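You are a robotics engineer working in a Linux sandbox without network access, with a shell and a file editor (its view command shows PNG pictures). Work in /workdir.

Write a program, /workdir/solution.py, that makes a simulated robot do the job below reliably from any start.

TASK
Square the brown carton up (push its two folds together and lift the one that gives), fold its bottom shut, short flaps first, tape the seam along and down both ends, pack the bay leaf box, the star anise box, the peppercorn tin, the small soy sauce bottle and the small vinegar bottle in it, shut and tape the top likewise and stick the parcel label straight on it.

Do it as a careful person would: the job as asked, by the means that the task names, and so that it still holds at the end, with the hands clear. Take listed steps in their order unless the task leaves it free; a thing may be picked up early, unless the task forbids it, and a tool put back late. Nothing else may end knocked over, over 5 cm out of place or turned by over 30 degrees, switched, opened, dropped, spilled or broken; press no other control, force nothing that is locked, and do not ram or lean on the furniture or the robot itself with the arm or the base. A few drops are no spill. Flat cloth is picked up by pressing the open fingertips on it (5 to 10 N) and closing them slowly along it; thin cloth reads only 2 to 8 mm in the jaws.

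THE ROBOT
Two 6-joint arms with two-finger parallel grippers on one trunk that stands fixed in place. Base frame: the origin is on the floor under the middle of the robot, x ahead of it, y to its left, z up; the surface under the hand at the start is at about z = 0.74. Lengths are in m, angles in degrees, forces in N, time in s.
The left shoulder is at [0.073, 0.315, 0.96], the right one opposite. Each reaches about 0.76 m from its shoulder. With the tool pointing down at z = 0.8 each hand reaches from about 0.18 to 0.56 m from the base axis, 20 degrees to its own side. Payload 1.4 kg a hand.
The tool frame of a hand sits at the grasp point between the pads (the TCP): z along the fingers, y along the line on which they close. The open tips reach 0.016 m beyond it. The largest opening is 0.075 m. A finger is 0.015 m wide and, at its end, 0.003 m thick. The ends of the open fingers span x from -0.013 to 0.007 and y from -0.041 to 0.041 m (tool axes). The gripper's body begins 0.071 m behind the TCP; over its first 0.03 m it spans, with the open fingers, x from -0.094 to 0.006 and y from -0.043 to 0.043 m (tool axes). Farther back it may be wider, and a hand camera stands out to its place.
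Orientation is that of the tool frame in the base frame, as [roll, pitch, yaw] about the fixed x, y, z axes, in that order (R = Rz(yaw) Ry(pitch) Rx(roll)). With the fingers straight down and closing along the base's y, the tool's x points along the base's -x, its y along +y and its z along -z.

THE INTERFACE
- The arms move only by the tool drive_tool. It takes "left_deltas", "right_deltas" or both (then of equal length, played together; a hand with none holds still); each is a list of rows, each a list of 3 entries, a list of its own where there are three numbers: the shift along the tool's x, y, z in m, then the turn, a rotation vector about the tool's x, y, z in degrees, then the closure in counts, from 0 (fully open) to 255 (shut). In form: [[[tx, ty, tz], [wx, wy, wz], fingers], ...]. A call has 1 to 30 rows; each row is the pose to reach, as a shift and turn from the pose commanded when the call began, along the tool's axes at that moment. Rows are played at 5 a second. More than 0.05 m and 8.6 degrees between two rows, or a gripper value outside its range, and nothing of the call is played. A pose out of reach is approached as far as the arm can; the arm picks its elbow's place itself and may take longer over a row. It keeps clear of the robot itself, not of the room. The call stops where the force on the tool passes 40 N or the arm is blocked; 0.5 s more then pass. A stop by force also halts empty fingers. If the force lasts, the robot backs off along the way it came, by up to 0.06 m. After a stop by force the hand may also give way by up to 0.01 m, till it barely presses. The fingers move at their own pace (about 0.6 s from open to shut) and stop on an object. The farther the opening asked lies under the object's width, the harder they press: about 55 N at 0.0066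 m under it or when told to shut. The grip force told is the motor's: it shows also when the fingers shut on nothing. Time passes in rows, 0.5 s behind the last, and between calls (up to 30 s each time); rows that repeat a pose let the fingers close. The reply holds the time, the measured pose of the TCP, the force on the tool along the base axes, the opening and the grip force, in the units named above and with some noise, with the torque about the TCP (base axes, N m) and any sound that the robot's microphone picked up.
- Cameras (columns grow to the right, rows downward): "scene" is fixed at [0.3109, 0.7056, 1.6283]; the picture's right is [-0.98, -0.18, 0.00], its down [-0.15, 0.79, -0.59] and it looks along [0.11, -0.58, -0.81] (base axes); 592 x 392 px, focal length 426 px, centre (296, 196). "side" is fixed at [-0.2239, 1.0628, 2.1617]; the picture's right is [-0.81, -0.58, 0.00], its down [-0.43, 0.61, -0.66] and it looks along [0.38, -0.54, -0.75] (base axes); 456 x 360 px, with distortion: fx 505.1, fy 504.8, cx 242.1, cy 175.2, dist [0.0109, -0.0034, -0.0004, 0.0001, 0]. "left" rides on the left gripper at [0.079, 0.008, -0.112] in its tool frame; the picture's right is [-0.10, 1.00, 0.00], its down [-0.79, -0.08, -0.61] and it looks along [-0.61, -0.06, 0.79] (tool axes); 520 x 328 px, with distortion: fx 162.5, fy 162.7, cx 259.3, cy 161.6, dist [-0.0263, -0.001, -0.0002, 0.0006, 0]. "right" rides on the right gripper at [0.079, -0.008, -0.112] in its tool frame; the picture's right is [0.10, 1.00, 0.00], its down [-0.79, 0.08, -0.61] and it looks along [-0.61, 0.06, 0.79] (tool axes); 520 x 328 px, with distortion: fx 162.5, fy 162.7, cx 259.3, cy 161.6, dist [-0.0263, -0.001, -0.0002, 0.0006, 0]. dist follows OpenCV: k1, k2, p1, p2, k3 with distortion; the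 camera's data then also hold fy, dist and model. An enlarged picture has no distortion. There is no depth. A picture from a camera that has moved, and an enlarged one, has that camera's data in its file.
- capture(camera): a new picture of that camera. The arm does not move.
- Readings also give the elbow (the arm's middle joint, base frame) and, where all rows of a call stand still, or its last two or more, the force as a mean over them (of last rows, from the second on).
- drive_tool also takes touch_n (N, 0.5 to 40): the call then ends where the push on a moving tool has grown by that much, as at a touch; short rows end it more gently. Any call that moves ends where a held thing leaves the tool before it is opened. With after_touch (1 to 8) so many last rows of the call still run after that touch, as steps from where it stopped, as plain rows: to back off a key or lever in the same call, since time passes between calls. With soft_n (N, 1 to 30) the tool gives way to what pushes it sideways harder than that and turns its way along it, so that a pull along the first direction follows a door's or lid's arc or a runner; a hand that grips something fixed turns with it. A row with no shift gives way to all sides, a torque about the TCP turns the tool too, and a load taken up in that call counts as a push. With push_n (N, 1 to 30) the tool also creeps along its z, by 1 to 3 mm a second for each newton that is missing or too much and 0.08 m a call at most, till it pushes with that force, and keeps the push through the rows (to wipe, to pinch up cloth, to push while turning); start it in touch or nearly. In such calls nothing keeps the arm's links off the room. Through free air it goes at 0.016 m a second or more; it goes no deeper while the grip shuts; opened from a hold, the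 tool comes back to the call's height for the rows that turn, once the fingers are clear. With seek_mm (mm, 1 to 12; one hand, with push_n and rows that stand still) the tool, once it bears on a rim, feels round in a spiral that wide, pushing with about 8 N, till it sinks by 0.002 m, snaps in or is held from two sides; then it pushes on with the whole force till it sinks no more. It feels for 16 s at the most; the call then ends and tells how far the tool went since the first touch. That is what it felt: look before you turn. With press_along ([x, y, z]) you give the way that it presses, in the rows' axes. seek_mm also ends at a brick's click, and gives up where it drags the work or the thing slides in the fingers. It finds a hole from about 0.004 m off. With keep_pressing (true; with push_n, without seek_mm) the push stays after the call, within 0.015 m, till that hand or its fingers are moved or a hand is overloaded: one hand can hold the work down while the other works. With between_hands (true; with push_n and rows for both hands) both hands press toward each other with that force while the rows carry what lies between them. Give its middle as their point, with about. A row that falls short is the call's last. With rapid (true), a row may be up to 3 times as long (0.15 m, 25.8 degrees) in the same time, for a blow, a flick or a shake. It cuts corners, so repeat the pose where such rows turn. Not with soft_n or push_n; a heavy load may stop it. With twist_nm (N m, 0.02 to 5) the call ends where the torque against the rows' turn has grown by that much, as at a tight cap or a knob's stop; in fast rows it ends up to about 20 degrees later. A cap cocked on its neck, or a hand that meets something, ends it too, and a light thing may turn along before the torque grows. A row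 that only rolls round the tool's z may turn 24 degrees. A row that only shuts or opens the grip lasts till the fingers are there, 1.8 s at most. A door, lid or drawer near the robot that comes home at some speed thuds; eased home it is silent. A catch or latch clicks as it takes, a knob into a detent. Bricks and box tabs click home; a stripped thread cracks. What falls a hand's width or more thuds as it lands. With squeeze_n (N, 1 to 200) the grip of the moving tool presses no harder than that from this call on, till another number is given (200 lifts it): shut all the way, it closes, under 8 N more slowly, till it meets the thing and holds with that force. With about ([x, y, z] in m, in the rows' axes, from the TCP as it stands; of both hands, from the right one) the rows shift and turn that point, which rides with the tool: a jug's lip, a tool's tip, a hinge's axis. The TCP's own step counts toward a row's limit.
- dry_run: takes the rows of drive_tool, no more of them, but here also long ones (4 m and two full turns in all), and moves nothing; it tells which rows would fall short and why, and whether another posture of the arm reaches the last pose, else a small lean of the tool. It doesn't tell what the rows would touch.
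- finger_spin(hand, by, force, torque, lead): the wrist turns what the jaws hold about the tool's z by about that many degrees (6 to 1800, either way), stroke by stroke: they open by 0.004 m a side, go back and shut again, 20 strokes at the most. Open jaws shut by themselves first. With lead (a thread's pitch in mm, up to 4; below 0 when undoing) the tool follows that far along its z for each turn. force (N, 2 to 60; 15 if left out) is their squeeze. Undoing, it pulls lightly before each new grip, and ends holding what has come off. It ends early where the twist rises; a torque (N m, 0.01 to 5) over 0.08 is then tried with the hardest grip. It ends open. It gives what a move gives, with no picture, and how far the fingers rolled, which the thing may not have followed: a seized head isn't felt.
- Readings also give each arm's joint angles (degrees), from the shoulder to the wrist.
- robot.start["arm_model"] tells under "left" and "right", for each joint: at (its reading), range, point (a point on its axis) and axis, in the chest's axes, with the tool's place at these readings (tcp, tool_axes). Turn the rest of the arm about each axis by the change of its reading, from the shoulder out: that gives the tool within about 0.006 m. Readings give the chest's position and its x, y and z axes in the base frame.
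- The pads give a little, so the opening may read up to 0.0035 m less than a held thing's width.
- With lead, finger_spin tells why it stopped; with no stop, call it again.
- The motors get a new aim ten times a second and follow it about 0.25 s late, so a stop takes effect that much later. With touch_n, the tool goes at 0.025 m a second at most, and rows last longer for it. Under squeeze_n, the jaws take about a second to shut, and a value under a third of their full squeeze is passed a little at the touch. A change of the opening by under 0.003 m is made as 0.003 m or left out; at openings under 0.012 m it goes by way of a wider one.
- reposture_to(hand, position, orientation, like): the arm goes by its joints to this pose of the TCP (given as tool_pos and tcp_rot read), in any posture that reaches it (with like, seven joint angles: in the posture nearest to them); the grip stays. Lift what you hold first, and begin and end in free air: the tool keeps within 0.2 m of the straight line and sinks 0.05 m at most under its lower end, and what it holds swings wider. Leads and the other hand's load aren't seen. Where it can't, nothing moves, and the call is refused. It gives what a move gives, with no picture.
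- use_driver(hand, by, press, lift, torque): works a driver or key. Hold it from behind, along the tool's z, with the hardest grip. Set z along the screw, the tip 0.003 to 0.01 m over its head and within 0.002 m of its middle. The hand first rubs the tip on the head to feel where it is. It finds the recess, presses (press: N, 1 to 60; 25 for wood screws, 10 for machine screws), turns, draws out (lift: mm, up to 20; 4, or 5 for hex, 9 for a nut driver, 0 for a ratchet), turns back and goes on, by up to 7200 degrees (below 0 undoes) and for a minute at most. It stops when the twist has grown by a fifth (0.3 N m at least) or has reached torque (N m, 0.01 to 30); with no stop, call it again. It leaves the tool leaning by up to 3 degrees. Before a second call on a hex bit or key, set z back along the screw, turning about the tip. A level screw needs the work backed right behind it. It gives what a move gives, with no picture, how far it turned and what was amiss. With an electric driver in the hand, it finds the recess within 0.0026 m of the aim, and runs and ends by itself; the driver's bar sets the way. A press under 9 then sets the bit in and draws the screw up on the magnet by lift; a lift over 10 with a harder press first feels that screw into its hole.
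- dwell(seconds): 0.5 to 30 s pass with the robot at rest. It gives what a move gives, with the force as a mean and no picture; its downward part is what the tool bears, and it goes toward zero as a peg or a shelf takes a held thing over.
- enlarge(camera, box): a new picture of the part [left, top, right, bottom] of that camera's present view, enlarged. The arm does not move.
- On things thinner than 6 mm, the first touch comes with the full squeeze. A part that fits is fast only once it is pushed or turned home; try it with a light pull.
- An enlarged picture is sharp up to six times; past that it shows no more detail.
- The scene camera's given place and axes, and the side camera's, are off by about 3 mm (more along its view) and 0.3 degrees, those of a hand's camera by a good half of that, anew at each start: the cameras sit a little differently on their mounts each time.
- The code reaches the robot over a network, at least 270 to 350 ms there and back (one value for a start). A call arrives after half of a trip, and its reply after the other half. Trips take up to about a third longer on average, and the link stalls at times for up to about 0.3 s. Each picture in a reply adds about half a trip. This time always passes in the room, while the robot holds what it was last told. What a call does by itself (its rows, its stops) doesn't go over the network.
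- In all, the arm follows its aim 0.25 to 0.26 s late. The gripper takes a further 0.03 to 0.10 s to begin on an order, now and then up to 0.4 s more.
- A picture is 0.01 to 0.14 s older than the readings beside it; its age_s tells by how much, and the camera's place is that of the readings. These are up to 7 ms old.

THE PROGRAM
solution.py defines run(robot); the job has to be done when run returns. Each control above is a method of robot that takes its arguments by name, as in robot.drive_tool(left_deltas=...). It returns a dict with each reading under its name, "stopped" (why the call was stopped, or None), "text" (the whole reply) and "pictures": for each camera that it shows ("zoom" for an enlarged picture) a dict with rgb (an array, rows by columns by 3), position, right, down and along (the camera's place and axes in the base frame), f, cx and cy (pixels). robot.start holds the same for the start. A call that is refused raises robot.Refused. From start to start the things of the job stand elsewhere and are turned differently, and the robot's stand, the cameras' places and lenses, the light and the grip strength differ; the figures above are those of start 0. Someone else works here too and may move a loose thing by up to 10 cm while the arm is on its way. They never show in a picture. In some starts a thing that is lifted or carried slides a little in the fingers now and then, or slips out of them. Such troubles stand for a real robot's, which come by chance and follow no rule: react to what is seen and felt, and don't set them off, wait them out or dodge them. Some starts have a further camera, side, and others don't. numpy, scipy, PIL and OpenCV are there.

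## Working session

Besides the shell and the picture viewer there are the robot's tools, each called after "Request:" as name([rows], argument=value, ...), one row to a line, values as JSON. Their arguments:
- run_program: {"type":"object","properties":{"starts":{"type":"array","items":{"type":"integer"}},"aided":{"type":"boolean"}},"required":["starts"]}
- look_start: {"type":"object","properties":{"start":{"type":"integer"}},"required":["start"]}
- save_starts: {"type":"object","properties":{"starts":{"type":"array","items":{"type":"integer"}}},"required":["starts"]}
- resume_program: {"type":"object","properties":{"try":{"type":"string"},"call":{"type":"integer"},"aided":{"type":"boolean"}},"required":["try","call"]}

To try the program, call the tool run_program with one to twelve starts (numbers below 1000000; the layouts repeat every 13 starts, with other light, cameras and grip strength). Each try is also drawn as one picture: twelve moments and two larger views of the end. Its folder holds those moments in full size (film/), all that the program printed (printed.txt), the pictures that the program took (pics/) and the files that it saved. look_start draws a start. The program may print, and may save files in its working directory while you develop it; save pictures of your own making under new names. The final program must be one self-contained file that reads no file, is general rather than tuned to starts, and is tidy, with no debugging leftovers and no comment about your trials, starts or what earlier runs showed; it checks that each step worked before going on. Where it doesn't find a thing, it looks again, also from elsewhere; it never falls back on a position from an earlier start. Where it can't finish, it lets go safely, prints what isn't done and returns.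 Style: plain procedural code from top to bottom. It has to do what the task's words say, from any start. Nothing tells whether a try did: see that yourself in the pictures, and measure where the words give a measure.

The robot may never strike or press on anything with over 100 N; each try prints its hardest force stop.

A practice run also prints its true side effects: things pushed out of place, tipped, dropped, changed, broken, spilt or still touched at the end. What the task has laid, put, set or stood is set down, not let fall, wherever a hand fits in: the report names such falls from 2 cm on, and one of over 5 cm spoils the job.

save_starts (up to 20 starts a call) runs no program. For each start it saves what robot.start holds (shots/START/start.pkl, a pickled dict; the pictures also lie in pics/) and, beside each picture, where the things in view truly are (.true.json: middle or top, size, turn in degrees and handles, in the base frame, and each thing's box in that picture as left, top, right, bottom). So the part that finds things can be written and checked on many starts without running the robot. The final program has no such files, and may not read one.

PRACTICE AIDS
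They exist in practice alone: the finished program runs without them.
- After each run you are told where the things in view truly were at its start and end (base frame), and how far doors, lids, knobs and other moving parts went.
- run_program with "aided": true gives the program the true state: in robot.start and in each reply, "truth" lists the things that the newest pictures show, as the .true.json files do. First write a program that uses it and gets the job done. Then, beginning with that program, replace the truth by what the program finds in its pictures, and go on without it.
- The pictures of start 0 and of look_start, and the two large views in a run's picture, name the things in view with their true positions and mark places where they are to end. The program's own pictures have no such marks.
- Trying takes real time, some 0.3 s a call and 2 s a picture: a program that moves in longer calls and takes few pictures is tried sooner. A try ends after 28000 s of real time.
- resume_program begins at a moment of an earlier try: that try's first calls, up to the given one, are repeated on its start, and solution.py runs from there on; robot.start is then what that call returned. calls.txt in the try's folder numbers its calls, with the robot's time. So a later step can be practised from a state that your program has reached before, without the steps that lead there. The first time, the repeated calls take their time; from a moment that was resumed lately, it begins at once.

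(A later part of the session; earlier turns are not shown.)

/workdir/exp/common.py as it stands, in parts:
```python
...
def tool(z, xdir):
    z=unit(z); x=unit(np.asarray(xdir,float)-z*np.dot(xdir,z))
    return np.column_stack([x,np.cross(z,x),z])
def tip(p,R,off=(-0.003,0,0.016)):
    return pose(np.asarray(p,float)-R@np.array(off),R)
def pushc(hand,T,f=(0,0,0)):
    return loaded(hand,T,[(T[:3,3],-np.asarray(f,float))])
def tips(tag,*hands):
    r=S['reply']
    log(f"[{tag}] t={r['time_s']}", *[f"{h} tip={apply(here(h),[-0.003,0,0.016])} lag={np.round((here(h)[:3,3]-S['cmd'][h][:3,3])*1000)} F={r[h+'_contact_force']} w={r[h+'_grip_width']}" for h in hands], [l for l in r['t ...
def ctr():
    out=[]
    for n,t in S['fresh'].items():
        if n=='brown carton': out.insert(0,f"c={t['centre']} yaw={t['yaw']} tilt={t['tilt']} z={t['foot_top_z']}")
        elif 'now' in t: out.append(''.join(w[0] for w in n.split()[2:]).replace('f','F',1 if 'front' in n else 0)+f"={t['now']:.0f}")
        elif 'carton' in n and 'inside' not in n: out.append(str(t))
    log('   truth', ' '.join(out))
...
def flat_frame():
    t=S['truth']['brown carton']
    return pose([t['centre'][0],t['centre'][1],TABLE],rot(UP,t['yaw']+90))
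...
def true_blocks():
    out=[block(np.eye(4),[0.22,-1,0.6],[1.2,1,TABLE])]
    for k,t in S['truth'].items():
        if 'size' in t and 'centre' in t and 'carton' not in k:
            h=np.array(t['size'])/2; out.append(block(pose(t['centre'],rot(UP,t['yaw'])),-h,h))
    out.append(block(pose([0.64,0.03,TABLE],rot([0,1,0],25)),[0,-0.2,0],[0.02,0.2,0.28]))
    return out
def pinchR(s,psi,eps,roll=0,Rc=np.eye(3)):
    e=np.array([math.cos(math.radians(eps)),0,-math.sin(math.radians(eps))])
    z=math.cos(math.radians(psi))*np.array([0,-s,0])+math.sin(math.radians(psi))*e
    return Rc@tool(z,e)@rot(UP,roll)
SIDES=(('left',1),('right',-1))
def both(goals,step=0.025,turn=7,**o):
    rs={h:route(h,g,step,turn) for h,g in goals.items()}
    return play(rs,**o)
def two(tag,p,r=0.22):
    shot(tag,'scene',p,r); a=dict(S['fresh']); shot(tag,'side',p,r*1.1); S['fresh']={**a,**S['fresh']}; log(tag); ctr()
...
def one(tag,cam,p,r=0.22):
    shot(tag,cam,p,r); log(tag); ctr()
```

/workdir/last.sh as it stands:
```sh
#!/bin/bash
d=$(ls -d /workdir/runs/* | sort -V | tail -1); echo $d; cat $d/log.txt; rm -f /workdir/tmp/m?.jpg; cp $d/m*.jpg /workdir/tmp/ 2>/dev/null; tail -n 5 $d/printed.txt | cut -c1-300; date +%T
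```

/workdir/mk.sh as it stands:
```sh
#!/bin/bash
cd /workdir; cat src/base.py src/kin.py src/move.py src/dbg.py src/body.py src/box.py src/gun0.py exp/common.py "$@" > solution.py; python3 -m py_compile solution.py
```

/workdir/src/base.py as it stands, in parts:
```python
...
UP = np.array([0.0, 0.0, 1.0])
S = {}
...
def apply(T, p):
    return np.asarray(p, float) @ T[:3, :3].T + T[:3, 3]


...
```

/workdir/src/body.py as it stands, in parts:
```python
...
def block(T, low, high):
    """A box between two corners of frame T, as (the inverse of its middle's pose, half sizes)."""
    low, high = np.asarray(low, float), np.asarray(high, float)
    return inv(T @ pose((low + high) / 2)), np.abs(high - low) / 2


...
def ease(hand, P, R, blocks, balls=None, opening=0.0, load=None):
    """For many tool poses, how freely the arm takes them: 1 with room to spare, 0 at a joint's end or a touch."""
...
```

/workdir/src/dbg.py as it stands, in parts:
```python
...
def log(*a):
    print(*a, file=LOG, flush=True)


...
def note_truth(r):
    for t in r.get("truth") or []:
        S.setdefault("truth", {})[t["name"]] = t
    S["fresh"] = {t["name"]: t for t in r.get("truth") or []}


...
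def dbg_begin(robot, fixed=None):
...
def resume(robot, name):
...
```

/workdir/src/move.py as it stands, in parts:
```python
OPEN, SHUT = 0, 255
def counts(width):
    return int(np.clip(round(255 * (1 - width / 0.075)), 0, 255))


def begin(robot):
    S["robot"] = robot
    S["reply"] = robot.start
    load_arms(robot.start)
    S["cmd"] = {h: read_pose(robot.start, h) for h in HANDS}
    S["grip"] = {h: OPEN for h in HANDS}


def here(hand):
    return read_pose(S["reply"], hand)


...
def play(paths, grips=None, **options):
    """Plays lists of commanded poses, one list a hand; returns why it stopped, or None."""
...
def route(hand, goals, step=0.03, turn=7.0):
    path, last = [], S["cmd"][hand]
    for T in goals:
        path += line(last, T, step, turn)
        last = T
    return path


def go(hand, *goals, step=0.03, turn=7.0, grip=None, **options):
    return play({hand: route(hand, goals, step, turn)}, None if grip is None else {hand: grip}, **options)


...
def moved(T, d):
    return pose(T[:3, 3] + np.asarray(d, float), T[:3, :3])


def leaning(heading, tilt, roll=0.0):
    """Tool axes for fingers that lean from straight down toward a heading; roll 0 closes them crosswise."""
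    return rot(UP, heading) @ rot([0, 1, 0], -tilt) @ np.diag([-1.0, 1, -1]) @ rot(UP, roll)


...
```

View /workdir/tmp/m0.jpg

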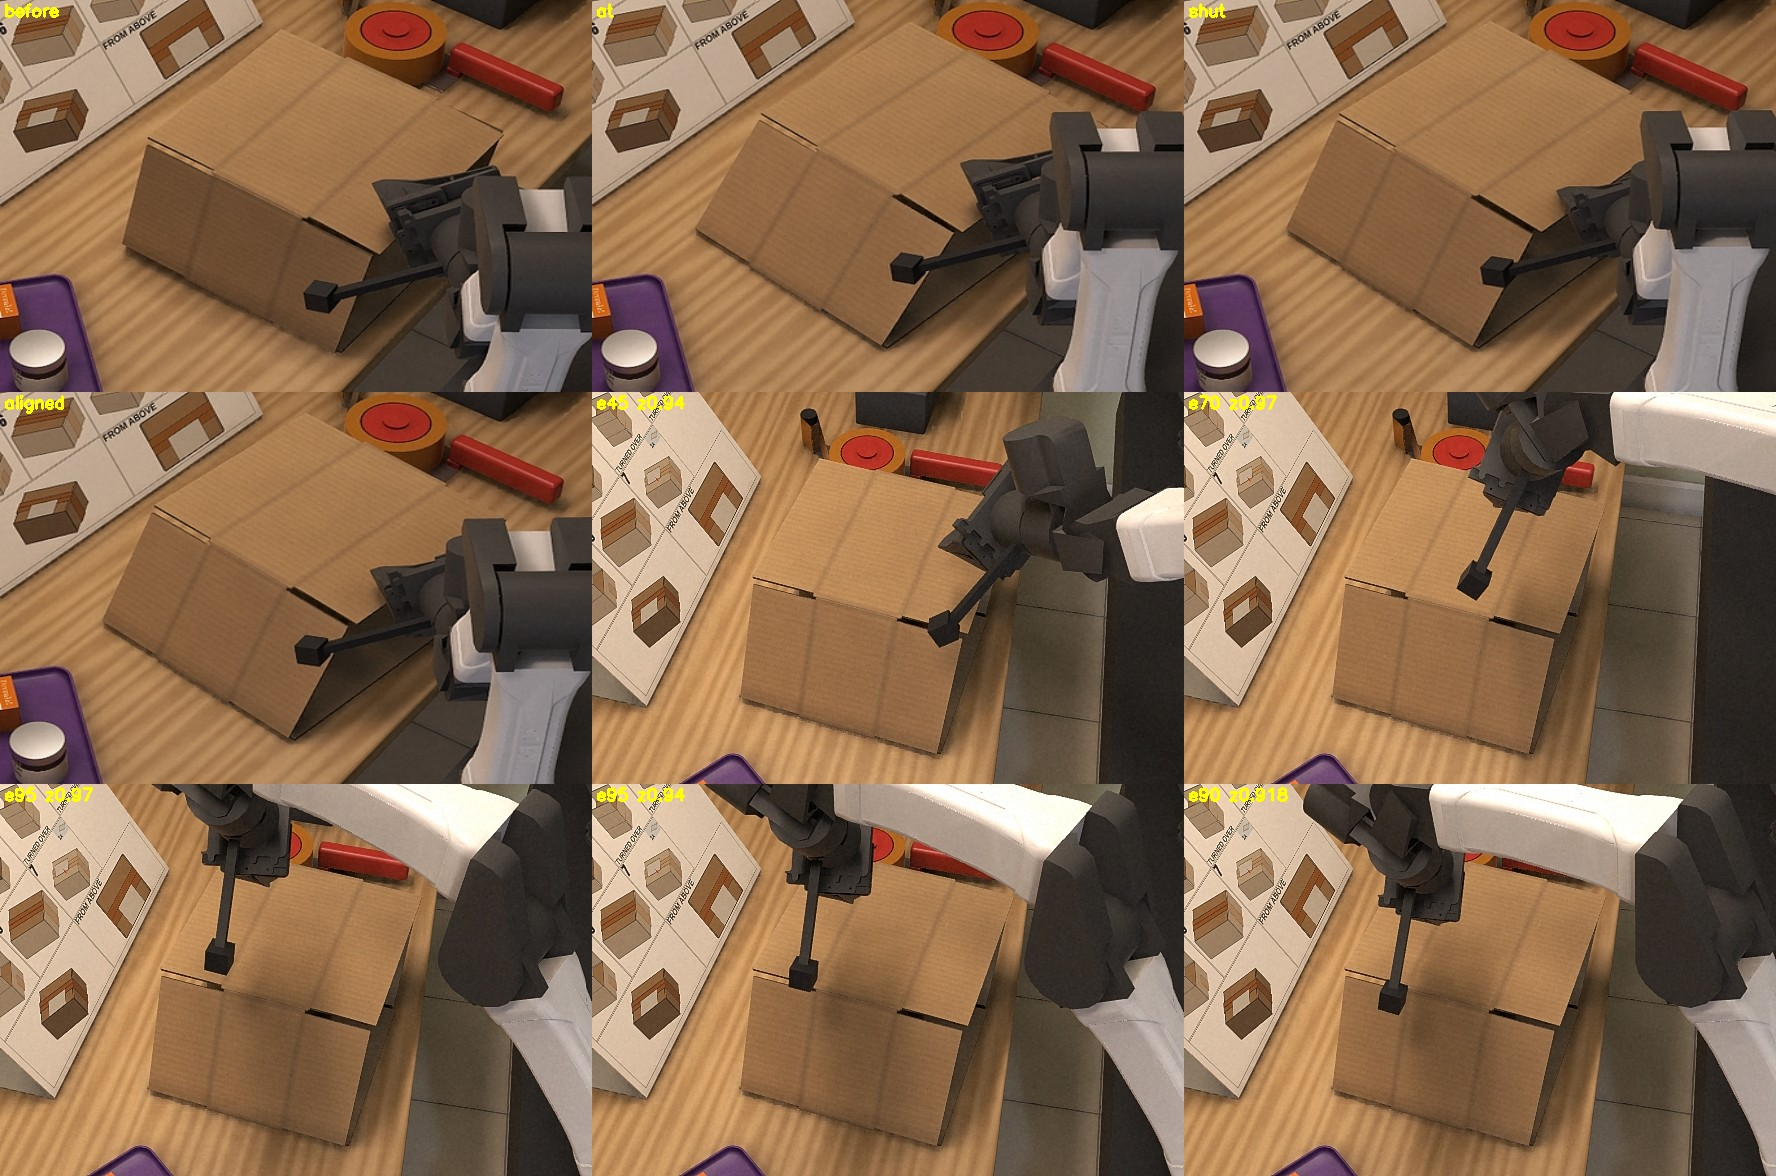

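```bash
cd /workdir
cat > tmp/t7.py <<'EOF'
exec(open('/workdir/tmp/lib.py').read())
f=glob.glob('/workdir/shots/0/pics/*scene.true.json')[0]
d=json.load(open(f)); d=d if isinstance(d,list) else d.get('things',d)
S['truth']={t['name']:t for t in d}
bl=true_blocks()[:1]+[block(np.eye(4),[0.2,-0.1135,0.7],[0.6,0.1135,1.06])]
print('eps',list(range(0,151,15)))
for x in (0.38,0.43,0.48):
 for psi in (10,20,30,40):
  for roll in (0,180):
   out=[]
   for h,s in (('left',1),):
    for z in (0.82,0.87,0.91):
        Ts=[tip([x,0.0+s*0.1135,z],pinchR(s,psi,e,s*roll)) for e in range(0,151,15)]
        P=np.array([T[:3,3] for T in Ts]); R=np.array([T[:3,:3] for T in Ts])
        out.append(''.join(str(int(k)) if k>0 else '.' for k in np.clip(ease(h,P,R,bl,opening=0.06)*10,0,9)))
   print(x,psi,roll,*out)
EOF
python3 tmp/t7.py
```

```text
eps [0, 15, 30, 45, 60, 75, 90, 105, 120, 135, 150]
0.38 10 0 ..072...241 ..77665554. .277665554.
0.38 10 180 .00...2.... .5555555555 .5555555551
0.38 20 0 ...9999999. ..99999995. .099999990.
0.38 20 180 ..43589853. .2999999990 .999999996.
0.38 30 0 ...7777776. ..67777771. ..7777777..
0.38 30 180 ..78888888. ..88888887. .688888882.
0.38 40 0 ...0000000. ..0000000.. .00000000..
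0.38 40 180 ..48888887. ..88888882. .48888888..
0.43 10 0 ..772...24. .277665552. .77766555..
0.43 10 180 .50...2.... 0555555555. 4555555555.
0.43 20 0 ..89999991. ..9999999.. .79999997..
0.43 20 180 .443589853. .999999994. 0999999990.
0.43 30 0 ..6777777.. ..7777777.. .67777772..
0.43 30 180 ..88888884. .588888880. .88888888..
0.43 40 0 ..0000000.. ..0000000.. .0000000...
0.43 40 180 ..8888888.. .28888888.. .88888884..
0.48 10 0 .3762...2.. .77666555.. 077666554..
0.48 10 180 350...2.... 5555555551. 555555555..
0.48 20 0 .09999998.. .69999993.. .9999999...
0.48 20 180 .74358985.. 299999999.. 699999995..
0.48 30 0 ..7777773.. .4777777... .7777777...
0.48 30 180 .78888888.. .88888885.. 288888880..
0.48 40 0 ..000000... .0000000... .0000000...
0.48 40 180 .38888885.. .88888880.. .8888888...
```

```bash
cd /workdir; cat > exp/t1.py <<'EOF'

def run(robot):
    resume(robot,'021_start0')
    c=np.array([0.423,0.033,0.8185])
    both({h:[moved(S['cmd'][h],[0,s*0.03,0.06])] for h,s in SIDES})
    def P(s,u,v,z,psi,eps): return tip(c+[u,s*v,z],pinchR(s,psi,eps,180))
    U=0.0; W=counts(0.06); psi=32
    both({h:[P(s,U,0.18,0.08,psi,45),P(s,U,0.14,0.0,psi,32)] for h,s in SIDES},grips={'left':W,'right':W}); tips('near','left','right')
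    both({h:[P(s,U,0.118,0.0,psi,32)] for h,s in SIDES},0.005); tips('touch','left','right')
    F=6
    def Q(h,s,u,z,psi,eps): return pushc(h,P(s,u,0.1135,z,psi,eps),[0,-s*F,0.5])
    both({h:[Q(h,s,U,0,psi,32)] for h,s in SIDES},0.005); tips('pinch','left','right')
    two('pinch',c)
    play({h:[Q(h,s,U,0.09*min(1,math.sin(math.radians(a*2)) if a<45 else 1)+0.008,psi,32+a) for a in np.arange(0,46,3)] for h,s in SIDES}); tips('half','left','right')
    two('half',c+[0,0,0.05])
    play({h:[Q(h,s,U,0.098-0.03*max(0,a-66)/24,psi,32+a) for a in np.arange(48,91,3)] for h,s in SIDES}); tips('turned','left','right')
    two('turned',c+[0,0,0.05])
    both({h:[Q(h,s,U,0.045,psi,122)] for h,s in SIDES},0.005); tips('down','left','right')
    one('down','scene',c+[0,0,0.05])
    both({h:[P(s,U,0.114,0.045,psi,122),P(s,U,0.135,0.045,psi,122)] for h,s in SIDES},0.005); tips('free','left','right')
    robot.dwell(seconds=2)
    two('free',c+[0,0,0.05])
EOF
./mk.sh exp/t1.py
```

```text
(no output)
```

Request:
resume_program(try="021_start0", call=40, aided=true)

```text
start 0: the program ran to its end; ended at 233 s after 18 calls; force stops 0; side effects: padala carton back is still touched; picture: runs/026_start0/film.png
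truly, at the start (base frame, m): brown carton middle [0.419, 0.047, 0.742], turned -91.0 degrees; bay leaf box middle [0.67, 0.404, 0.76], turned 139.0 degrees; brown carton inside top [0.375, 0.048, 0.818], turned -91.0 degrees; star anise box middle [0.585, 0.306, 0.764], turned 139.0 degrees; peppercorn tin middle [0.497, 0.33, 0.772], turned 139.0 degrees; small soy sauce bottle middle [0.633, 0.49, 0.784], turned 139.0 degrees; small vinegar bottle middle [0.564, 0.41, 0.784], turned 139.0 degrees; parcel label middle [0.461, -0.459, 0.815], turned -94.0 degrees; label feeder middle [0.487, -0.461, 0.777], turned -94.0 degrees; red tape gun middle [0.469, -0.287, 0.769], turned -4.0 degrees; brown carton right bottom flap middle [0.33, -0.136, 0.744], turned to -0.0 degrees (shut 90.0, open 0.0); brown carton back bottom flap middle [0.327, -0.101, 0.751], turned to 0.0 degrees (shut 90.0, open 0.0); brown carton back wall middle [0.416, -0.103, 0.751], turned to 178.0 degrees (shut 90.0, open 0.0); brown carton back top flap middle [0.504, -0.105, 0.751], turned to 0.0 degrees (shut 90.0, open 0.0)
truly, at the end (base frame, m): brown carton middle [0.43, 0.021, 0.746], turned -92.0 degrees; bay leaf box middle [0.67, 0.404, 0.76], turned 139.0 degrees; star anise box middle [0.585, 0.306, 0.764], turned 139.0 degrees; peppercorn tin middle [0.497, 0.33, 0.772], turned 139.0 degrees; small soy sauce bottle middle [0.633, 0.49, 0.784], turned 139.0 degrees; small vinegar bottle middle [0.564, 0.41, 0.784], turned 139.0 degrees; parcel label middle [0.461, -0.459, 0.815], turned -94.0 degrees; brown carton left wall middle [0.44, 0.122, 0.822], turned to 81.7 degrees (shut 90.0, open 0.0); brown carton left bottom flap middle [0.355, 0.125, 0.829], turned to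 -0.0 degrees (shut 90.0, open 0.0); brown carton right wall middle [0.432, -0.102, 0.822], turned to 81.7 degrees (shut 90.0, open 0.0); brown carton back wall middle [0.442, -0.001, 0.898], turned to 98.3 degrees (shut 90.0, open 0.0); brown carton left top flap middle [0.524, 0.119, 0.815], turned to -0.0 degrees (shut 90.0, open 0.0); brown carton right top flap middle [0.516, -0.105, 0.814], turned to 0.2 degrees (shut 90.0, open 0.0); brown carton back top flap middle [0.53, -0.004, 0.89], turned to 0.0 degrees (shut 90.0, open 0.0); brown carton right bottom flap middle [0.347, -0.099, 0.829], turned to 0.0 degrees (shut 90.0, open 0.0); brown carton back bottom flap middle [0.353, 0.002, 0.905], turned to 0.0 degrees (shut 90.0, open 0.0)
truly, parts that move: brown carton right bottom flap turns from 90 (shut) to 0 (open) degrees: -0 at the start, -0 to -0 on the way, 0 at the end; brown carton back bottom flap turns from 90 (shut) to 0 (open) degrees: 0 at the start, 0 to 0 on the way, 0 at the end; brown carton back wall turns from 90 (shut) to 0 (open) degrees: 178 at the start, 88.8 to 178 on the way, 98.3 at the end; brown carton back top flap turns from 90 (shut) to 0 (open) degrees: 0 at the start, 0 to 0 on the way, 0 at the end; brown carton left wall turns from 90 (shut) to 0 (open) degrees: 90.1 at the start, 81.7 to 91.2 on the way, 81.7 at the end; brown carton left bottom flap turns from 90 (shut) to 0 (open) degrees: -0 at the start, -0 to -0 on the way, -0 at the end; brown carton right wall turns from 90 (shut) to 0 (open) degrees: 90.1 at the start, 81.7 to 91.2 on the way, 81.7 at the end; brown carton left top flap turns from 90 (shut) to 0 (open) degrees: -0 at the start, -0 to -0 on the way, -0 at the end
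```

```bash
cd /workdir; ./last.sh
```

```text
/workdir/runs/026_start0
resumed at 203.2 state of 191.8
[near] t=208.1 left tip=[0.4237 0.1755 0.823 ] lag=[1. 3. 4.] F=[-0.6, 0.7, 2.1] w=0.0602 right tip=[ 0.4224 -0.1067  0.8205] lag=[-1.  0.  2.] F=[-1.6, -1.1, 4.6] w=0.0597 
[touch] t=210.1 left tip=[0.4265 0.1535 0.8234] lag=[3. 3. 5.] F=[0.6, 2.6, 1.6] w=0.0602 right tip=[ 0.4218 -0.0876  0.8191] lag=[-1. -3.  1.] F=[-1.0, -1.3, 3.0] w=0.0597 
[pinch] t=211.8 left tip=[0.4252 0.1502 0.8228] lag=[11. 15.  0.] F=[-0.7, 9.0, 2.1] w=0.0602 right tip=[ 0.4237 -0.0844  0.8203] lag=[  9. -15.  -4.] F=[-0.3, -8.0, 0.2] w=0.0597 
pinch
   truth c=[0.428, 0.028, 0.742] yaw=-91.0 tilt=0 z=[0.74, 0.744] lw=91 rw=91 rbf=0 ltf=-0 lbf=-0 rtf=0 bw=89 Fbf=0 bbf=0
[half] t=217.2 left tip=[0.4167 0.1364 0.923 ] lag=[-1.  2. -1.] F=[-3.2, -0.2, 0.0] w=0.0602 right tip=[ 0.4161 -0.071   0.9258] lag=[-1. -2.  1.] F=[-4.8, 0.7, 0.8] w=0.0597 
half
   truth c=[0.429, 0.021, 0.742] yaw=-92.0 tilt=0 z=[0.74, 0.743] lw=90 rw=90 bw=90 lbf=-0 rbf=0 bbf=0 ltf=-0 rtf=0 btf=0
[turned] t=222.2 left tip=[0.4301 0.1352 0.9154] lag=[ 8.  2. 22.] F=[-3.2, 0.5, 6.4] w=0.0599 right tip=[ 0.4211 -0.0678  0.9161] lag=[ 0. -0. 21.] F=[-7.5, -0.6, 6.6] w=0.0594 
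turned
   truth c=[0.429, 0.021, 0.742] yaw=-92.0 tilt=0 z=[0.74, 0.744] lw=90 bw=90 rw=90 ltf=-0 rtf=0 btf=0 lbf=-0 rbf=0 bbf=0
[down] t=225.3 left tip=[0.4405 0.1364 0.914 ] lag=[17.  3. 43.] F=[-2.8, 3.3, 11.4] w=0.0597 right tip=[ 0.4283 -0.0659  0.9156] lag=[ 7.  1. 43.] F=[-5.3, -3.5, 11.1] w=0.0591 
down
   truth c=[0.429, 0.021, 0.744] yaw=-92.0 tilt=3 z=[0.74, 0.748] lw=90 bw=90 rw=90 ltf=-0 rtf=0 lbf=-0 btf=0 rbf=0 bbf=0
[free] t=228.4 left tip=[0.4246 0.1651 0.867 ] lag=[ 1. -3.  4.] F=[-0.4, -1.0, 0.6] w=0.0602 right tip=[ 0.4333 -0.0915  0.913 ] lag=[ 9.  9. 48.] F=[-6.4, 0.0, 11.1] w=0.0591 
free
   truth c=[0.43, 0.021, 0.746] yaw=-92.0 tilt=5 z=[0.74, 0.752] lw=82 lbf=-0 rw=82 bw=98 ltf=-0 rtf=0 btf=0 rbf=0 bbf=0
13:10:50
```

View /workdir/tmp/m0.jpg

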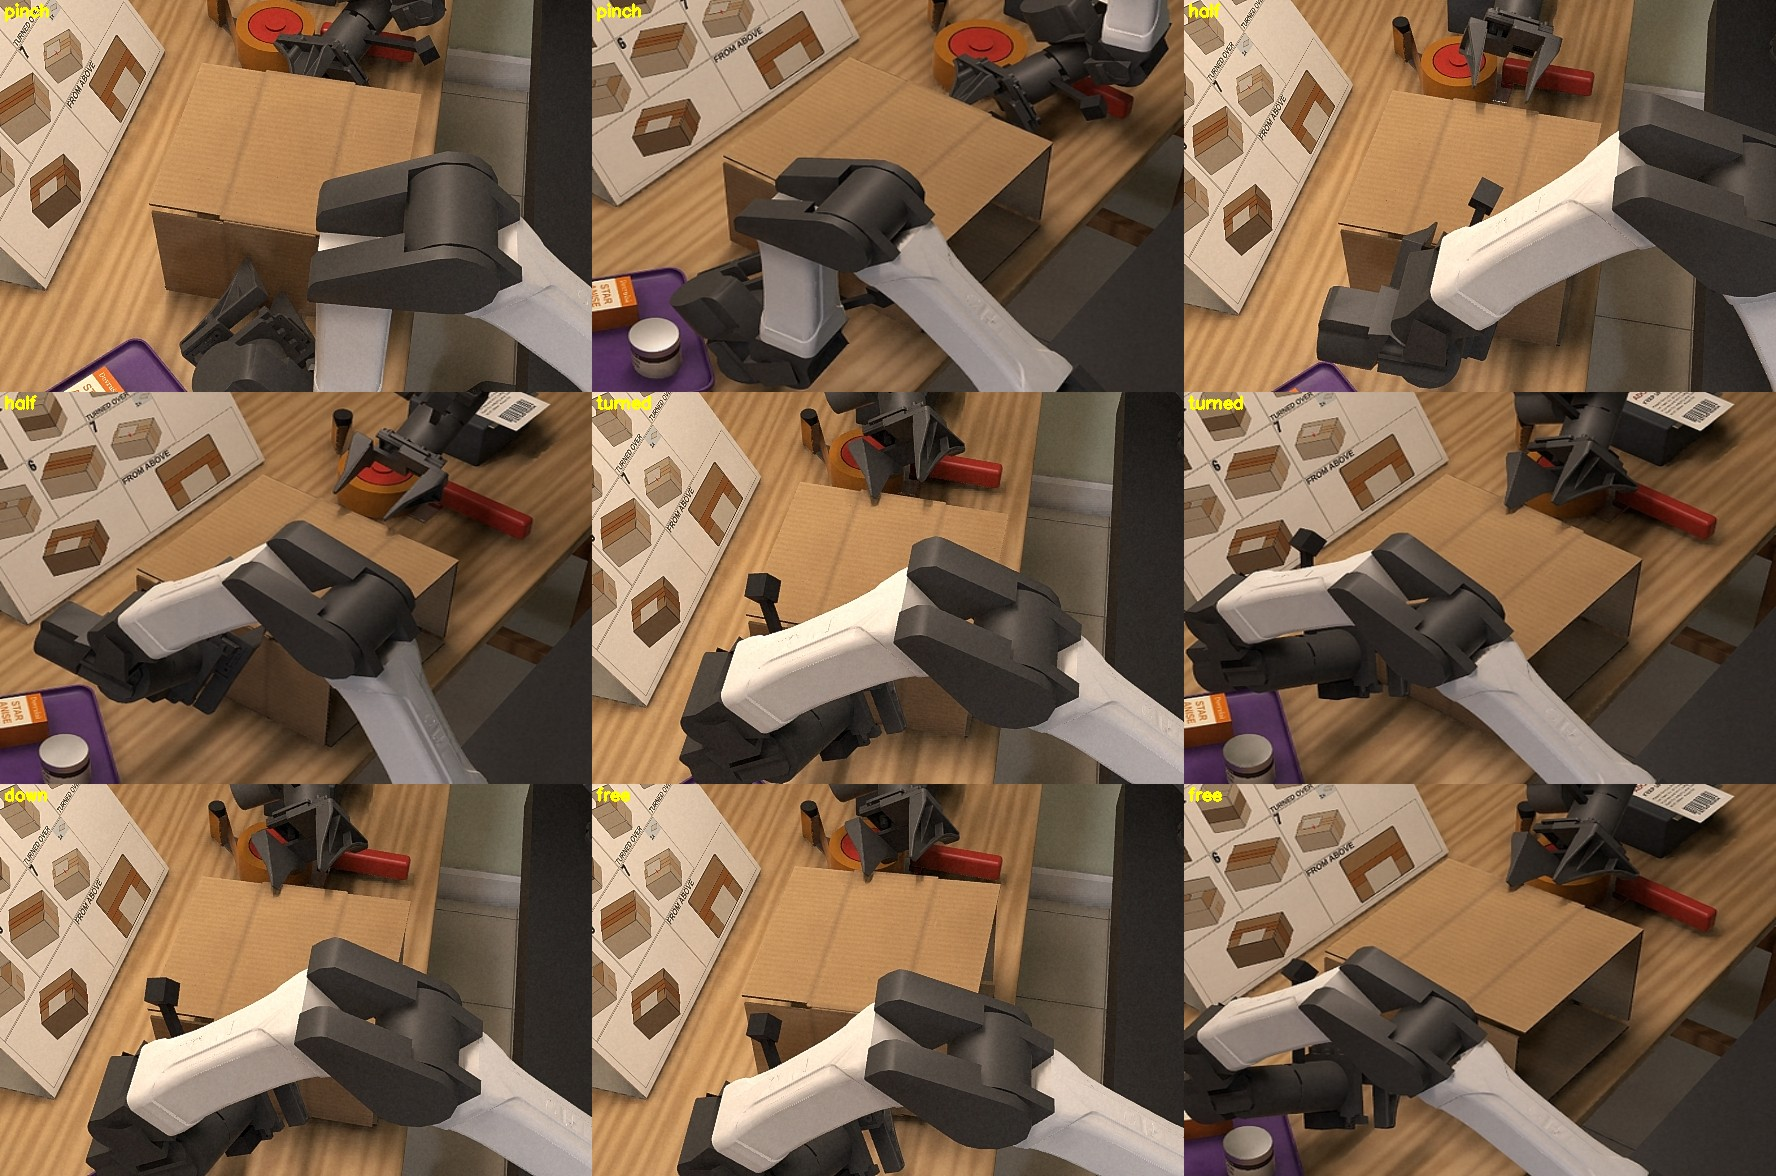

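```bash
cd /workdir; cat runs/026_start0/calls.txt | tail -20; ls runs/026_start0/film
```

```text
39 192.1 s capture
40 203.2 s dwell
41 204.7 s drive_tool
42 208.1 s drive_tool
43 210.1 s drive_tool
44 211.8 s drive_tool
45 212.2 s enlarge
46 212.9 s enlarge
47 217.2 s drive_tool
48 217.5 s enlarge
49 218.1 s enlarge
50 222.2 s drive_tool
51 222.6 s enlarge
52 223.2 s enlarge
53 225.3 s drive_tool
54 225.7 s enlarge
55 228.4 s drive_tool
56 231.3 s dwell
57 231.7 s enlarge
58 232.3 s enlarge
00_192s.png
01_192s.png
02_203s.png
03_203s.png
04_203s.png
05_217s.png
06_217s.png
07_231s.png
08_231s.png
09_231s.png
10_233s.png
11_233s.png
```

```bash
cd /workdir; cat > exp/t1.py <<'EOF'

def run(robot):
    resume(robot,'026_start0')
    c=np.array([0.423,0.033,0.8185])
    def P(s,u,v,z,psi,eps): return tip(c+[u,s*v,z],pinchR(s,psi,eps,180))
    U=0.0; W=counts(0.06); psi=32
    F=6
    def Q(h,s,u,z,psi,eps): return pushc(h,P(s,u,0.1135,z,psi,eps),[0,-s*F,0.5])
    for z,a in ((0.015,0),(0.04,0),(0.08,0),(0.1,15),(0.1,30),(0.1,45),(0.1,60),(0.1,75),(0.09,90)):
        both({h:[Q(h,s,U,z,psi,32+a)] for h,s in SIDES},0.005,3); tips(f'{z} {a}','left','right')
        one(f'{z} {a}','scene',c+[0,0,0.05])
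EOF
./mk.sh exp/t1.py
```

```text
(no output)
```

Request:
resume_program(try="026_start0", call=44, aided=true)

```text
start 0: the program ran to its end; ended at 237 s after 18 calls; force stops 0; side effects: padala carton back is still touched; picture: runs/027_start0/film.png
truly, at the start (base frame, m): brown carton middle [0.419, 0.047, 0.742], turned -91.0 degrees; bay leaf box middle [0.67, 0.404, 0.76], turned 139.0 degrees; brown carton inside top [0.375, 0.048, 0.818], turned -91.0 degrees; star anise box middle [0.585, 0.306, 0.764], turned 139.0 degrees; peppercorn tin middle [0.497, 0.33, 0.772], turned 139.0 degrees; small soy sauce bottle middle [0.633, 0.49, 0.784], turned 139.0 degrees; small vinegar bottle middle [0.564, 0.41, 0.784], turned 139.0 degrees; parcel label middle [0.461, -0.459, 0.815], turned -94.0 degrees; label feeder middle [0.487, -0.461, 0.777], turned -94.0 degrees; red tape gun middle [0.469, -0.287, 0.769], turned -4.0 degrees; brown carton right bottom flap middle [0.33, -0.136, 0.744], turned to -0.0 degrees (shut 90.0, open 0.0); brown carton back bottom flap middle [0.327, -0.101, 0.751], turned to 0.0 degrees (shut 90.0, open 0.0); brown carton back wall middle [0.416, -0.103, 0.751], turned to 178.0 degrees (shut 90.0, open 0.0); brown carton back top flap middle [0.504, -0.105, 0.751], turned to 0.0 degrees (shut 90.0, open 0.0)
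truly, at the end (base frame, m): brown carton middle [0.426, 0.058, 0.742], turned -90.0 degrees; bay leaf box middle [0.67, 0.404, 0.76], turned 139.0 degrees; star anise box middle [0.585, 0.306, 0.764], turned 139.0 degrees; peppercorn tin middle [0.497, 0.33, 0.772], turned 139.0 degrees; small soy sauce bottle middle [0.633, 0.49, 0.784], turned 139.0 degrees; small vinegar bottle middle [0.564, 0.41, 0.784], turned 139.0 degrees; parcel label middle [0.461, -0.459, 0.815], turned -94.0 degrees; brown carton left wall middle [0.426, 0.159, 0.818], turned to 81.1 degrees (shut 90.0, open 0.0); brown carton back wall middle [0.426, 0.035, 0.894], turned to 98.9 degrees (shut 90.0, open 0.0); brown carton right wall middle [0.426, -0.065, 0.818], turned to 81.1 degrees (shut 90.0, open 0.0); brown carton left top flap middle [0.511, 0.159, 0.818], turned to -0.0 degrees (shut 90.0, open 0.0); brown carton back top flap middle [0.515, 0.035, 0.894], turned to 0.1 degrees (shut 90.0, open 0.0); brown carton right top flap middle [0.511, -0.065, 0.817], turned to 0.0 degrees (shut 90.0, open 0.0); brown carton left bottom flap middle [0.341, 0.159, 0.818], turned to -0.0 degrees (shut 90.0, open 0.0); brown carton right bottom flap middle [0.341, -0.065, 0.817], turned to 0.0 degrees (shut 90.0, open 0.0); brown carton back bottom flap middle [0.337, 0.035, 0.894], turned to 0.0 degrees (shut 90.0, open 0.0)
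truly, parts that move: brown carton right bottom flap turns from 90 (shut) to 0 (open) degrees: -0 at the start, -0 to -0 on the way, 0 at the end; brown carton back bottom flap turns from 90 (shut) to 0 (open) degrees: 0 at the start, 0 to 0 on the way, 0 at the end; brown carton back wall turns from 90 (shut) to 0 (open) degrees: 178 at the start, 88.8 to 178 on the way, 98.9 at the end; brown carton back top flap turns from 90 (shut) to 0 (open) degrees: 0 at the start, 0 to 0.1 on the way, 0.1 at the end; brown carton left wall turns from 90 (shut) to 0 (open) degrees: 90.1 at the start, 62.7 to 91.2 on the way, 81.1 at the end; brown carton left bottom flap turns from 90 (shut) to 0 (open) degrees: -0 at the start, -0 to -0 on the way, -0 at the end; brown carton right wall turns from 90 (shut) to 0 (open) degrees: 90.1 at the start, 62.7 to 91.2 on the way, 81.1 at the end; brown carton left top flap turns from 90 (shut) to 0 (open) degrees: -0 at the start, -0 to -0 on the way, -0 at the end
```

```bash
cd /workdir; ./last.sh
```

```text
/workdir/runs/027_start0
resumed at 211.8 state of 211.8
[0.015 0] t=213.5 left tip=[0.4267 0.15   0.8323] lag=[12. 14. -5.] F=[2.2, 5.7, -5.0] w=0.0602 right tip=[ 0.4236 -0.0845  0.8316] lag=[  9. -15.  -8.] F=[1.3, -6.6, -4.4] w=0.0597 
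0.015 0
   truth c=[0.432, 0.026, 0.747] yaw=-93.0 tilt=3 z=[0.74, 0.755] rw=90 lw=90 rbf=0 lbf=-0 ltf=-0 rtf=0 bw=90 bbf=0 Fbf=0
[0.04 0] t=216.4 left tip=[0.427  0.149  0.8563] lag=[12. 13. -6.] F=[1.2, 5.7, -4.0] w=0.0602 right tip=[ 0.427  -0.0834  0.8599] lag=[ 12. -14.  -5.] F=[2.3, -5.8, -3.3] w=0.0597 
0.04 0
   truth c=[0.432, 0.027, 0.762] yaw=-92.0 tilt=10 z=[0.74, 0.783] rw=81 lw=81 rbf=0 lbf=-0 rtf=0 ltf=-0 bw=99 bbf=0 btf=0
[0.08 0] t=219.6 left tip=[0.4206 0.1413 0.898 ] lag=[ 6.  6. -5.] F=[1.2, 2.8, -1.8] w=0.0602 right tip=[ 0.425  -0.0781  0.9028] lag=[11. -9. -2.] F=[2.3, -3.1, -2.1] w=0.0599 
0.08 0
   truth c=[0.425, 0.031, 0.783] yaw=-89.0 tilt=22 z=[0.74, 0.826] rw=66 lw=66 rbf=0 rtf=0 ltf=-0 lbf=-0 bw=114 bbf=0 btf=0
[0.1 15] t=222.5 left tip=[0.4161 0.1386 0.9189] lag=[ 1.  4. -5.] F=[-1.2, 0.7, -1.7] w=0.0602 right tip=[ 0.4175 -0.0734  0.918 ] lag=[ 3. -4. -8.] F=[0.0, -2.3, -2.2] w=0.0597 
0.1 15
   truth c=[0.432, 0.036, 0.788] yaw=-85.0 tilt=25 z=[0.74, 0.835] rw=63 rbf=0 lw=63 rtf=0 bw=117 lbf=-0 ltf=-0 bbf=0 btf=0
[0.1 30] t=225.2 left tip=[0.4164 0.136  0.9296] lag=[0. 1. 4.] F=[-4.3, -2.4, 1.0] w=0.0602 right tip=[ 0.4163 -0.0717  0.9224] lag=[ 1. -3. -4.] F=[-2.4, -1.1, -0.8] w=0.0597 
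0.1 30
   truth c=[0.426, 0.058, 0.742] yaw=-90.0 tilt=0 z=[0.74, 0.743] lw=81 rw=81 bw=99 rbf=0 lbf=-0 bbf=0 ltf=-0 btf=0 rtf=0
[0.1 45] t=228.0 left tip=[0.4169 0.1342 0.9295] lag=[-1. -0.  3.] F=[-6.1, -1.8, 0.3] w=0.0602 right tip=[ 0.4163 -0.0696  0.9265] lag=[-1. -1. -1.] F=[-3.6, 0.2, 1.4] w=0.0597 
0.1 45
   truth c=[0.426, 0.058, 0.742] yaw=-90.0 tilt=0 z=[0.74, 0.743] bw=99 lw=81 rw=81 lbf=-0 bbf=0 rbf=0 ltf=-0 btf=0 rtf=0
[0.1 60] t=230.7 left tip=[0.4189 0.1346 0.9289] lag=[-0.  0.  3.] F=[-5.2, -1.7, -0.2] w=0.0602 right tip=[ 0.4171 -0.0681  0.9267] lag=[-1.  0. -1.] F=[-6.5, 2.2, 1.4] w=0.0597 
0.1 60
   truth c=[0.426, 0.058, 0.742] yaw=-90.0 tilt=0 z=[0.74, 0.743] bw=99 lw=81 rw=81 lbf=-0 bbf=0 ltf=-0 rbf=0 btf=0 rtf=0
[0.1 75] t=233.4 left tip=[0.4207 0.1348 0.9298] lag=[0. 1. 4.] F=[-3.2, -1.1, 0.4] w=0.0602 right tip=[ 0.4178 -0.0673  0.9259] lag=[-1.  1. -1.] F=[-0.3, 0.5, -0.1] w=0.0597 
0.1 75
   truth c=[0.426, 0.058, 0.742] yaw=-90.0 tilt=0 z=[0.74, 0.743] bw=99 lw=81 rw=81 ltf=-0 btf=0 lbf=-0 bbf=0 rbf=0 rtf=0
[0.09 90] t=236.4 left tip=[0.425  0.1351 0.9211] lag=[3. 1. 6.] F=[-4.0, -0.9, 0.9] w=0.0602 right tip=[ 0.4181 -0.0672  0.9172] lag=[-2.  1.  1.] F=[-0.3, -0.4, -0.5] w=0.0597 
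0.09 90
   truth c=[0.426, 0.058, 0.742] yaw=-90.0 tilt=0 z=[0.74, 0.743] lw=81 bw=99 rw=81 ltf=-0 btf=0 rtf=0 lbf=-0 rbf=0 bbf=0
13:12:27
```

```bash
cd /workdir; sed -i 's/    F=6/    F=12/; s/for z,a in ((0.015,0)/for z,a in ((0,0),(0.015,0)/; s/,(0.1,30),(0.1,45),(0.1,60),(0.1,75)/,(0.1,35),(0.1,55),(0.1,75)/' exp/t1.py; ./mk.sh exp/t1.py
```

```text
(no output)
```

Request:
resume_program(try="026_start0", call=44, aided=true)

```text
start 0: the program ran to its end; ended at 237 s after 18 calls; force stops 0; side effects: padala carton is still touched; padala carton back top is still touched; picture: runs/028_start0/film.png
truly, at the start (base frame, m): brown carton middle [0.419, 0.047, 0.742], turned -91.0 degrees; bay leaf box middle [0.67, 0.404, 0.76], turned 139.0 degrees; brown carton inside top [0.375, 0.048, 0.818], turned -91.0 degrees; star anise box middle [0.585, 0.306, 0.764], turned 139.0 degrees; peppercorn tin middle [0.497, 0.33, 0.772], turned 139.0 degrees; small soy sauce bottle middle [0.633, 0.49, 0.784], turned 139.0 degrees; small vinegar bottle middle [0.564, 0.41, 0.784], turned 139.0 degrees; parcel label middle [0.461, -0.459, 0.815], turned -94.0 degrees; label feeder middle [0.487, -0.461, 0.777], turned -94.0 degrees; red tape gun middle [0.469, -0.287, 0.769], turned -4.0 degrees; brown carton right bottom flap middle [0.33, -0.136, 0.744], turned to -0.0 degrees (shut 90.0, open 0.0); brown carton back bottom flap middle [0.327, -0.101, 0.751], turned to 0.0 degrees (shut 90.0, open 0.0); brown carton back wall middle [0.416, -0.103, 0.751], turned to 178.0 degrees (shut 90.0, open 0.0); brown carton back top flap middle [0.504, -0.105, 0.751], turned to 0.0 degrees (shut 90.0, open 0.0)
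truly, at the end (base frame, m): brown carton middle [0.414, 0.068, 0.84], turned -97.0 degrees; bay leaf box middle [0.67, 0.404, 0.76], turned 139.0 degrees; brown carton inside top [0.361, 0.006, 0.876], turned -97.0 degrees; star anise box middle [0.585, 0.306, 0.764], turned 139.0 degrees; peppercorn tin middle [0.497, 0.33, 0.772], turned 139.0 degrees; small soy sauce bottle middle [0.633, 0.49, 0.784], turned 139.0 degrees; small vinegar bottle middle [0.564, 0.41, 0.784], turned 139.0 degrees; parcel label middle [0.461, -0.459, 0.815], turned -94.0 degrees; brown carton left wall middle [0.411, 0.043, 0.94], turned to 62.1 degrees (shut 90.0, open 0.0); brown carton back wall middle [0.394, -0.084, 0.842], turned to 117.9 degrees (shut 90.0, open 0.0); brown carton back top flap middle [0.482, -0.096, 0.842], turned to 0.1 degrees (shut 90.0, open 0.0); brown carton left top flap middle [0.495, 0.032, 0.94], turned to 0.0 degrees (shut 90.0, open 0.0); brown carton left bottom flap middle [0.326, 0.054, 0.94], turned to 0.0 degrees (shut 90.0, open 0.0); brown carton front top flap middle [0.502, 0.055, 0.84], turned to 1.3 degrees (shut 90.0, open 0.0); brown carton front bottom flap middle [0.326, 0.079, 0.84], turned to -0.0 degrees (shut 90.0, open 0.0); brown carton back bottom flap middle [0.306, -0.073, 0.842], turned to 0.0 degrees (shut 90.0, open 0.0)
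truly, parts that move: brown carton right bottom flap turns from 90 (shut) to 0 (open) degrees: -0 at the start, -0 to -0 on the way, 0 at the end; brown carton back bottom flap turns from 90 (shut) to 0 (open) degrees: 0 at the start, 0 to 0 on the way, 0 at the end; brown carton back wall turns from 90 (shut) to 0 (open) degrees: 178 at the start, 70.8 to 178 on the way, 117.9 at the end; brown carton back top flap turns from 90 (shut) to 0 (open) degrees: 0 at the start, 0 to 0.1 on the way, 0.1 at the end; brown carton left wall turns from 90 (shut) to 0 (open) degrees: 90.1 at the start, 62.1 to 127.5 on the way, 62.1 at the end; brown carton left bottom flap turns from 90 (shut) to 0 (open) degrees: -0 at the start, -0 to -0 on the way, 0 at the end; brown carton right wall turns from 90 (shut) to 0 (open) degrees: 90.1 at the start, 87.6 to 127.5 on the way, 109.2 at the end; brown carton left top flap turns from 90 (shut) to 0 (open) degrees: -0 at the start, -0 to -0 on the way, 0 at the end
```

```bash
cd /workdir; ./last.sh
```

```text
/workdir/runs/028_start0
resumed at 211.8 state of 211.8
[0 0] t=213.3 left tip=[0.4272 0.149  0.8223] lag=[22. 23. -3.] F=[0.7, 11.5, 0.4] w=0.0602 right tip=[ 0.4222 -0.0825  0.8206] lag=[ 17. -24.  -8.] F=[-1.7, -11.5, -3.4] w=0.0597 
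0 0
   truth c=[0.432, 0.026, 0.742] yaw=-94.0 tilt=0 z=[0.74, 0.744] lw=93 rw=93 lbf=-0 rbf=0 rtf=0 ltf=-0 bw=87 bbf=0 Fbf=0
[0.015 0] t=215.6 left tip=[0.4258 0.1493 0.8309] lag=[20. 24. -9.] F=[2.6, 11.4, -7.3] w=0.0602 right tip=[ 0.4229 -0.0824  0.8313] lag=[ 18. -23. -12.] F=[0.8, -10.9, -4.0] w=0.0597 
0.015 0
   truth c=[0.433, 0.025, 0.752] yaw=-94.0 tilt=0 z=[0.75, 0.754] rw=93 lw=93 lbf=-0 rbf=0 rtf=0 ltf=-0 bw=87 bbf=0 Fbf=0
[0.04 0] t=218.3 left tip=[0.4195 0.1379 0.8574] lag=[14. 13. -8.] F=[1.1, 1.7, -4.8] w=0.0602 right tip=[ 0.4149 -0.0699  0.8579] lag=[ 10. -11. -10.] F=[0.7, -2.2, -3.0] w=0.0597 
0.04 0
   truth c=[0.424, 0.025, 0.826] yaw=-99.0 tilt=27 z=[0.774, 0.878] rw=127 rbf=0 rtf=0 lw=127 lbf=-0 Fbf=0 Ftf=0 ltf=-0
[0.08 0] t=221.6 left tip=[0.4113 0.1287 0.8997] lag=[ 7.  4. -6.] F=[2.6, 1.6, -2.8] w=0.0602 right tip=[ 0.4077 -0.0623  0.8997] lag=[ 4. -4. -9.] F=[1.7, -2.3, -3.4] w=0.0597 
0.08 0
   truth c=[0.42, 0.025, 0.863] yaw=-101.0 tilt=29 z=[0.804, 0.921] rw=128 rbf=0 rtf=0 lw=128 lbf=-0 Fbf=0 Ftf=0 ltf=-0
[0.1 15] t=224.2 left tip=[0.4068 0.127  0.9223] lag=[ 1.  3. -6.] F=[-1.7, -0.8, -1.6] w=0.0602 right tip=[ 0.4033 -0.0598  0.9226] lag=[-2. -2. -8.] F=[-1.0, -1.0, -2.0] w=0.0597 
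0.1 15
   truth c=[0.418, 0.066, 0.836] yaw=-105.0 tilt=61 z=[0.74, 0.933] bw=71 btf=0 lw=109 lbf=0 bbf=0 Fbf=-0 rw=109 ltf=0
[0.1 35] t=227.2 left tip=[0.4102 0.1253 0.9345] lag=[1. 2. 4.] F=[0.4, 2.0, 0.0] w=0.0602 right tip=[ 0.408  -0.0587  0.9312] lag=[ 0. -1. -2.] F=[-4.1, -0.3, 1.6] w=0.0597 
0.1 35
   truth c=[0.414, 0.07, 0.84] yaw=-100.0 tilt=63 z=[0.741, 0.939] bw=88 btf=0 lw=92 bbf=0 lbf=0 ltf=0 Fbf=-0 Ftf=1
[0.1 55] t=230.2 left tip=[0.4125 0.1236 0.934 ] lag=[-1.  1.  3.] F=[-3.4, -1.4, -0.4] w=0.0602 right tip=[ 0.4104 -0.0576  0.9336] lag=[-1. -1.  0.] F=[-2.9, 0.7, 2.5] w=0.0597 
0.1 55
   truth c=[0.411, 0.064, 0.843] yaw=-98.0 tilt=66 z=[0.742, 0.944] lw=66 bw=114 ltf=0 btf=0 lbf=0 Fbf=-0 Ftf=1 bbf=0
[0.1 75] t=233.1 left tip=[0.4173 0.1238 0.9346] lag=[-0.  1.  4.] F=[-4.6, -1.4, 0.5] w=0.0602 right tip=[ 0.4123 -0.0564  0.9329] lag=[-2.  0.  0.] F=[-6.5, 2.3, 0.4] w=0.0597 
0.1 75
   truth c=[0.41, 0.067, 0.842] yaw=-97.0 tilt=64 z=[0.742, 0.941] lw=64 bw=116 btf=0 ltf=0 lbf=0 Ftf=1 Fbf=-0 bbf=0
[0.09 90] t=235.8 left tip=[0.4216 0.1251 0.9236] lag=[2. 3. 4.] F=[-8.5, -0.8, 2.1] w=0.0602 right tip=[ 0.4167 -0.0558  0.9282] lag=[-0.  1.  7.] F=[-6.3, 0.6, 0.8] w=0.0597 
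0.09 90
   truth c=[0.414, 0.068, 0.84] yaw=-97.0 tilt=62 z=[0.742, 0.938] lw=62 bw=118 btf=0 ltf=0 lbf=0 Ftf=1 Fbf=-0 bbf=0
13:14:28
```

```bash
cd /workdir
cat > exp/f3.py <<'EOF'

def run(robot):
    begin(robot); dbg_begin(robot)
    C=flat_frame(); Rc=C[:3,:3]
    RL=leaning(-30,20)
    L=tip(apply(C,[0,0.07,0.008]),RL)
    play({'left':route('left',[moved(L,0.15*UP),moved(L,0.01*UP)]),'right':route('right',[tip(apply(C,[0,-0.15,0.15]),leaning(0,0))])},{'left':SHUT,'right':SHUT})
    go('left',pushc('left',L,-20*UP),step=0.005)
    def drag(tag,R,g,d):
        for N in (0,15):
            z=0.03 if N==0 else 0.008
            P=lambda s: pushc('right',tip(apply(C,np.array([0,-0.15,z])+s*np.array(d)),R),-N*UP)
            go('right',tip(apply(C,np.array([0,-0.15,0.04])-0.035*np.array(d)),R),grip=g); go('right',P(-0.035),step=0.006)
            F=[]
            for s in (0,0.035,0,-0.035):
                go('right',P(s),step=0.005); F.append(np.r_[Rc.T@S['reply']['right_contact_force'],1000*Rc.T@(here('right')[:3,3]-S['cmd']['right'][:3,3])])
            log(tag,N,'F half diff',np.round((F[1]-F[3])/2,1),np.round((F[0]-F[2])/2,1),'mean',np.round(np.mean(F,0),1))
        go('right',tip(apply(C,[0,-0.15,0.06]),R))
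        note_truth(robot.capture(camera='side')); ctr()
    drag('end',leaning(0,0),SHUT,[0,1,0])
    drag('outer',Rc@tool([0,0.8,-1],[-1,0,0]),SHUT,[1,0,0])
    drag('camera side',leaning(0,-12),SHUT,[0,1,0])
    drag('hyp side',leaning(0,30),SHUT,[0,1,0])
    drag('open end',leaning(0,0),counts(0.04),[1,0,0])
EOF
./mk.sh exp/f3.py
```

```text
(no output)
```

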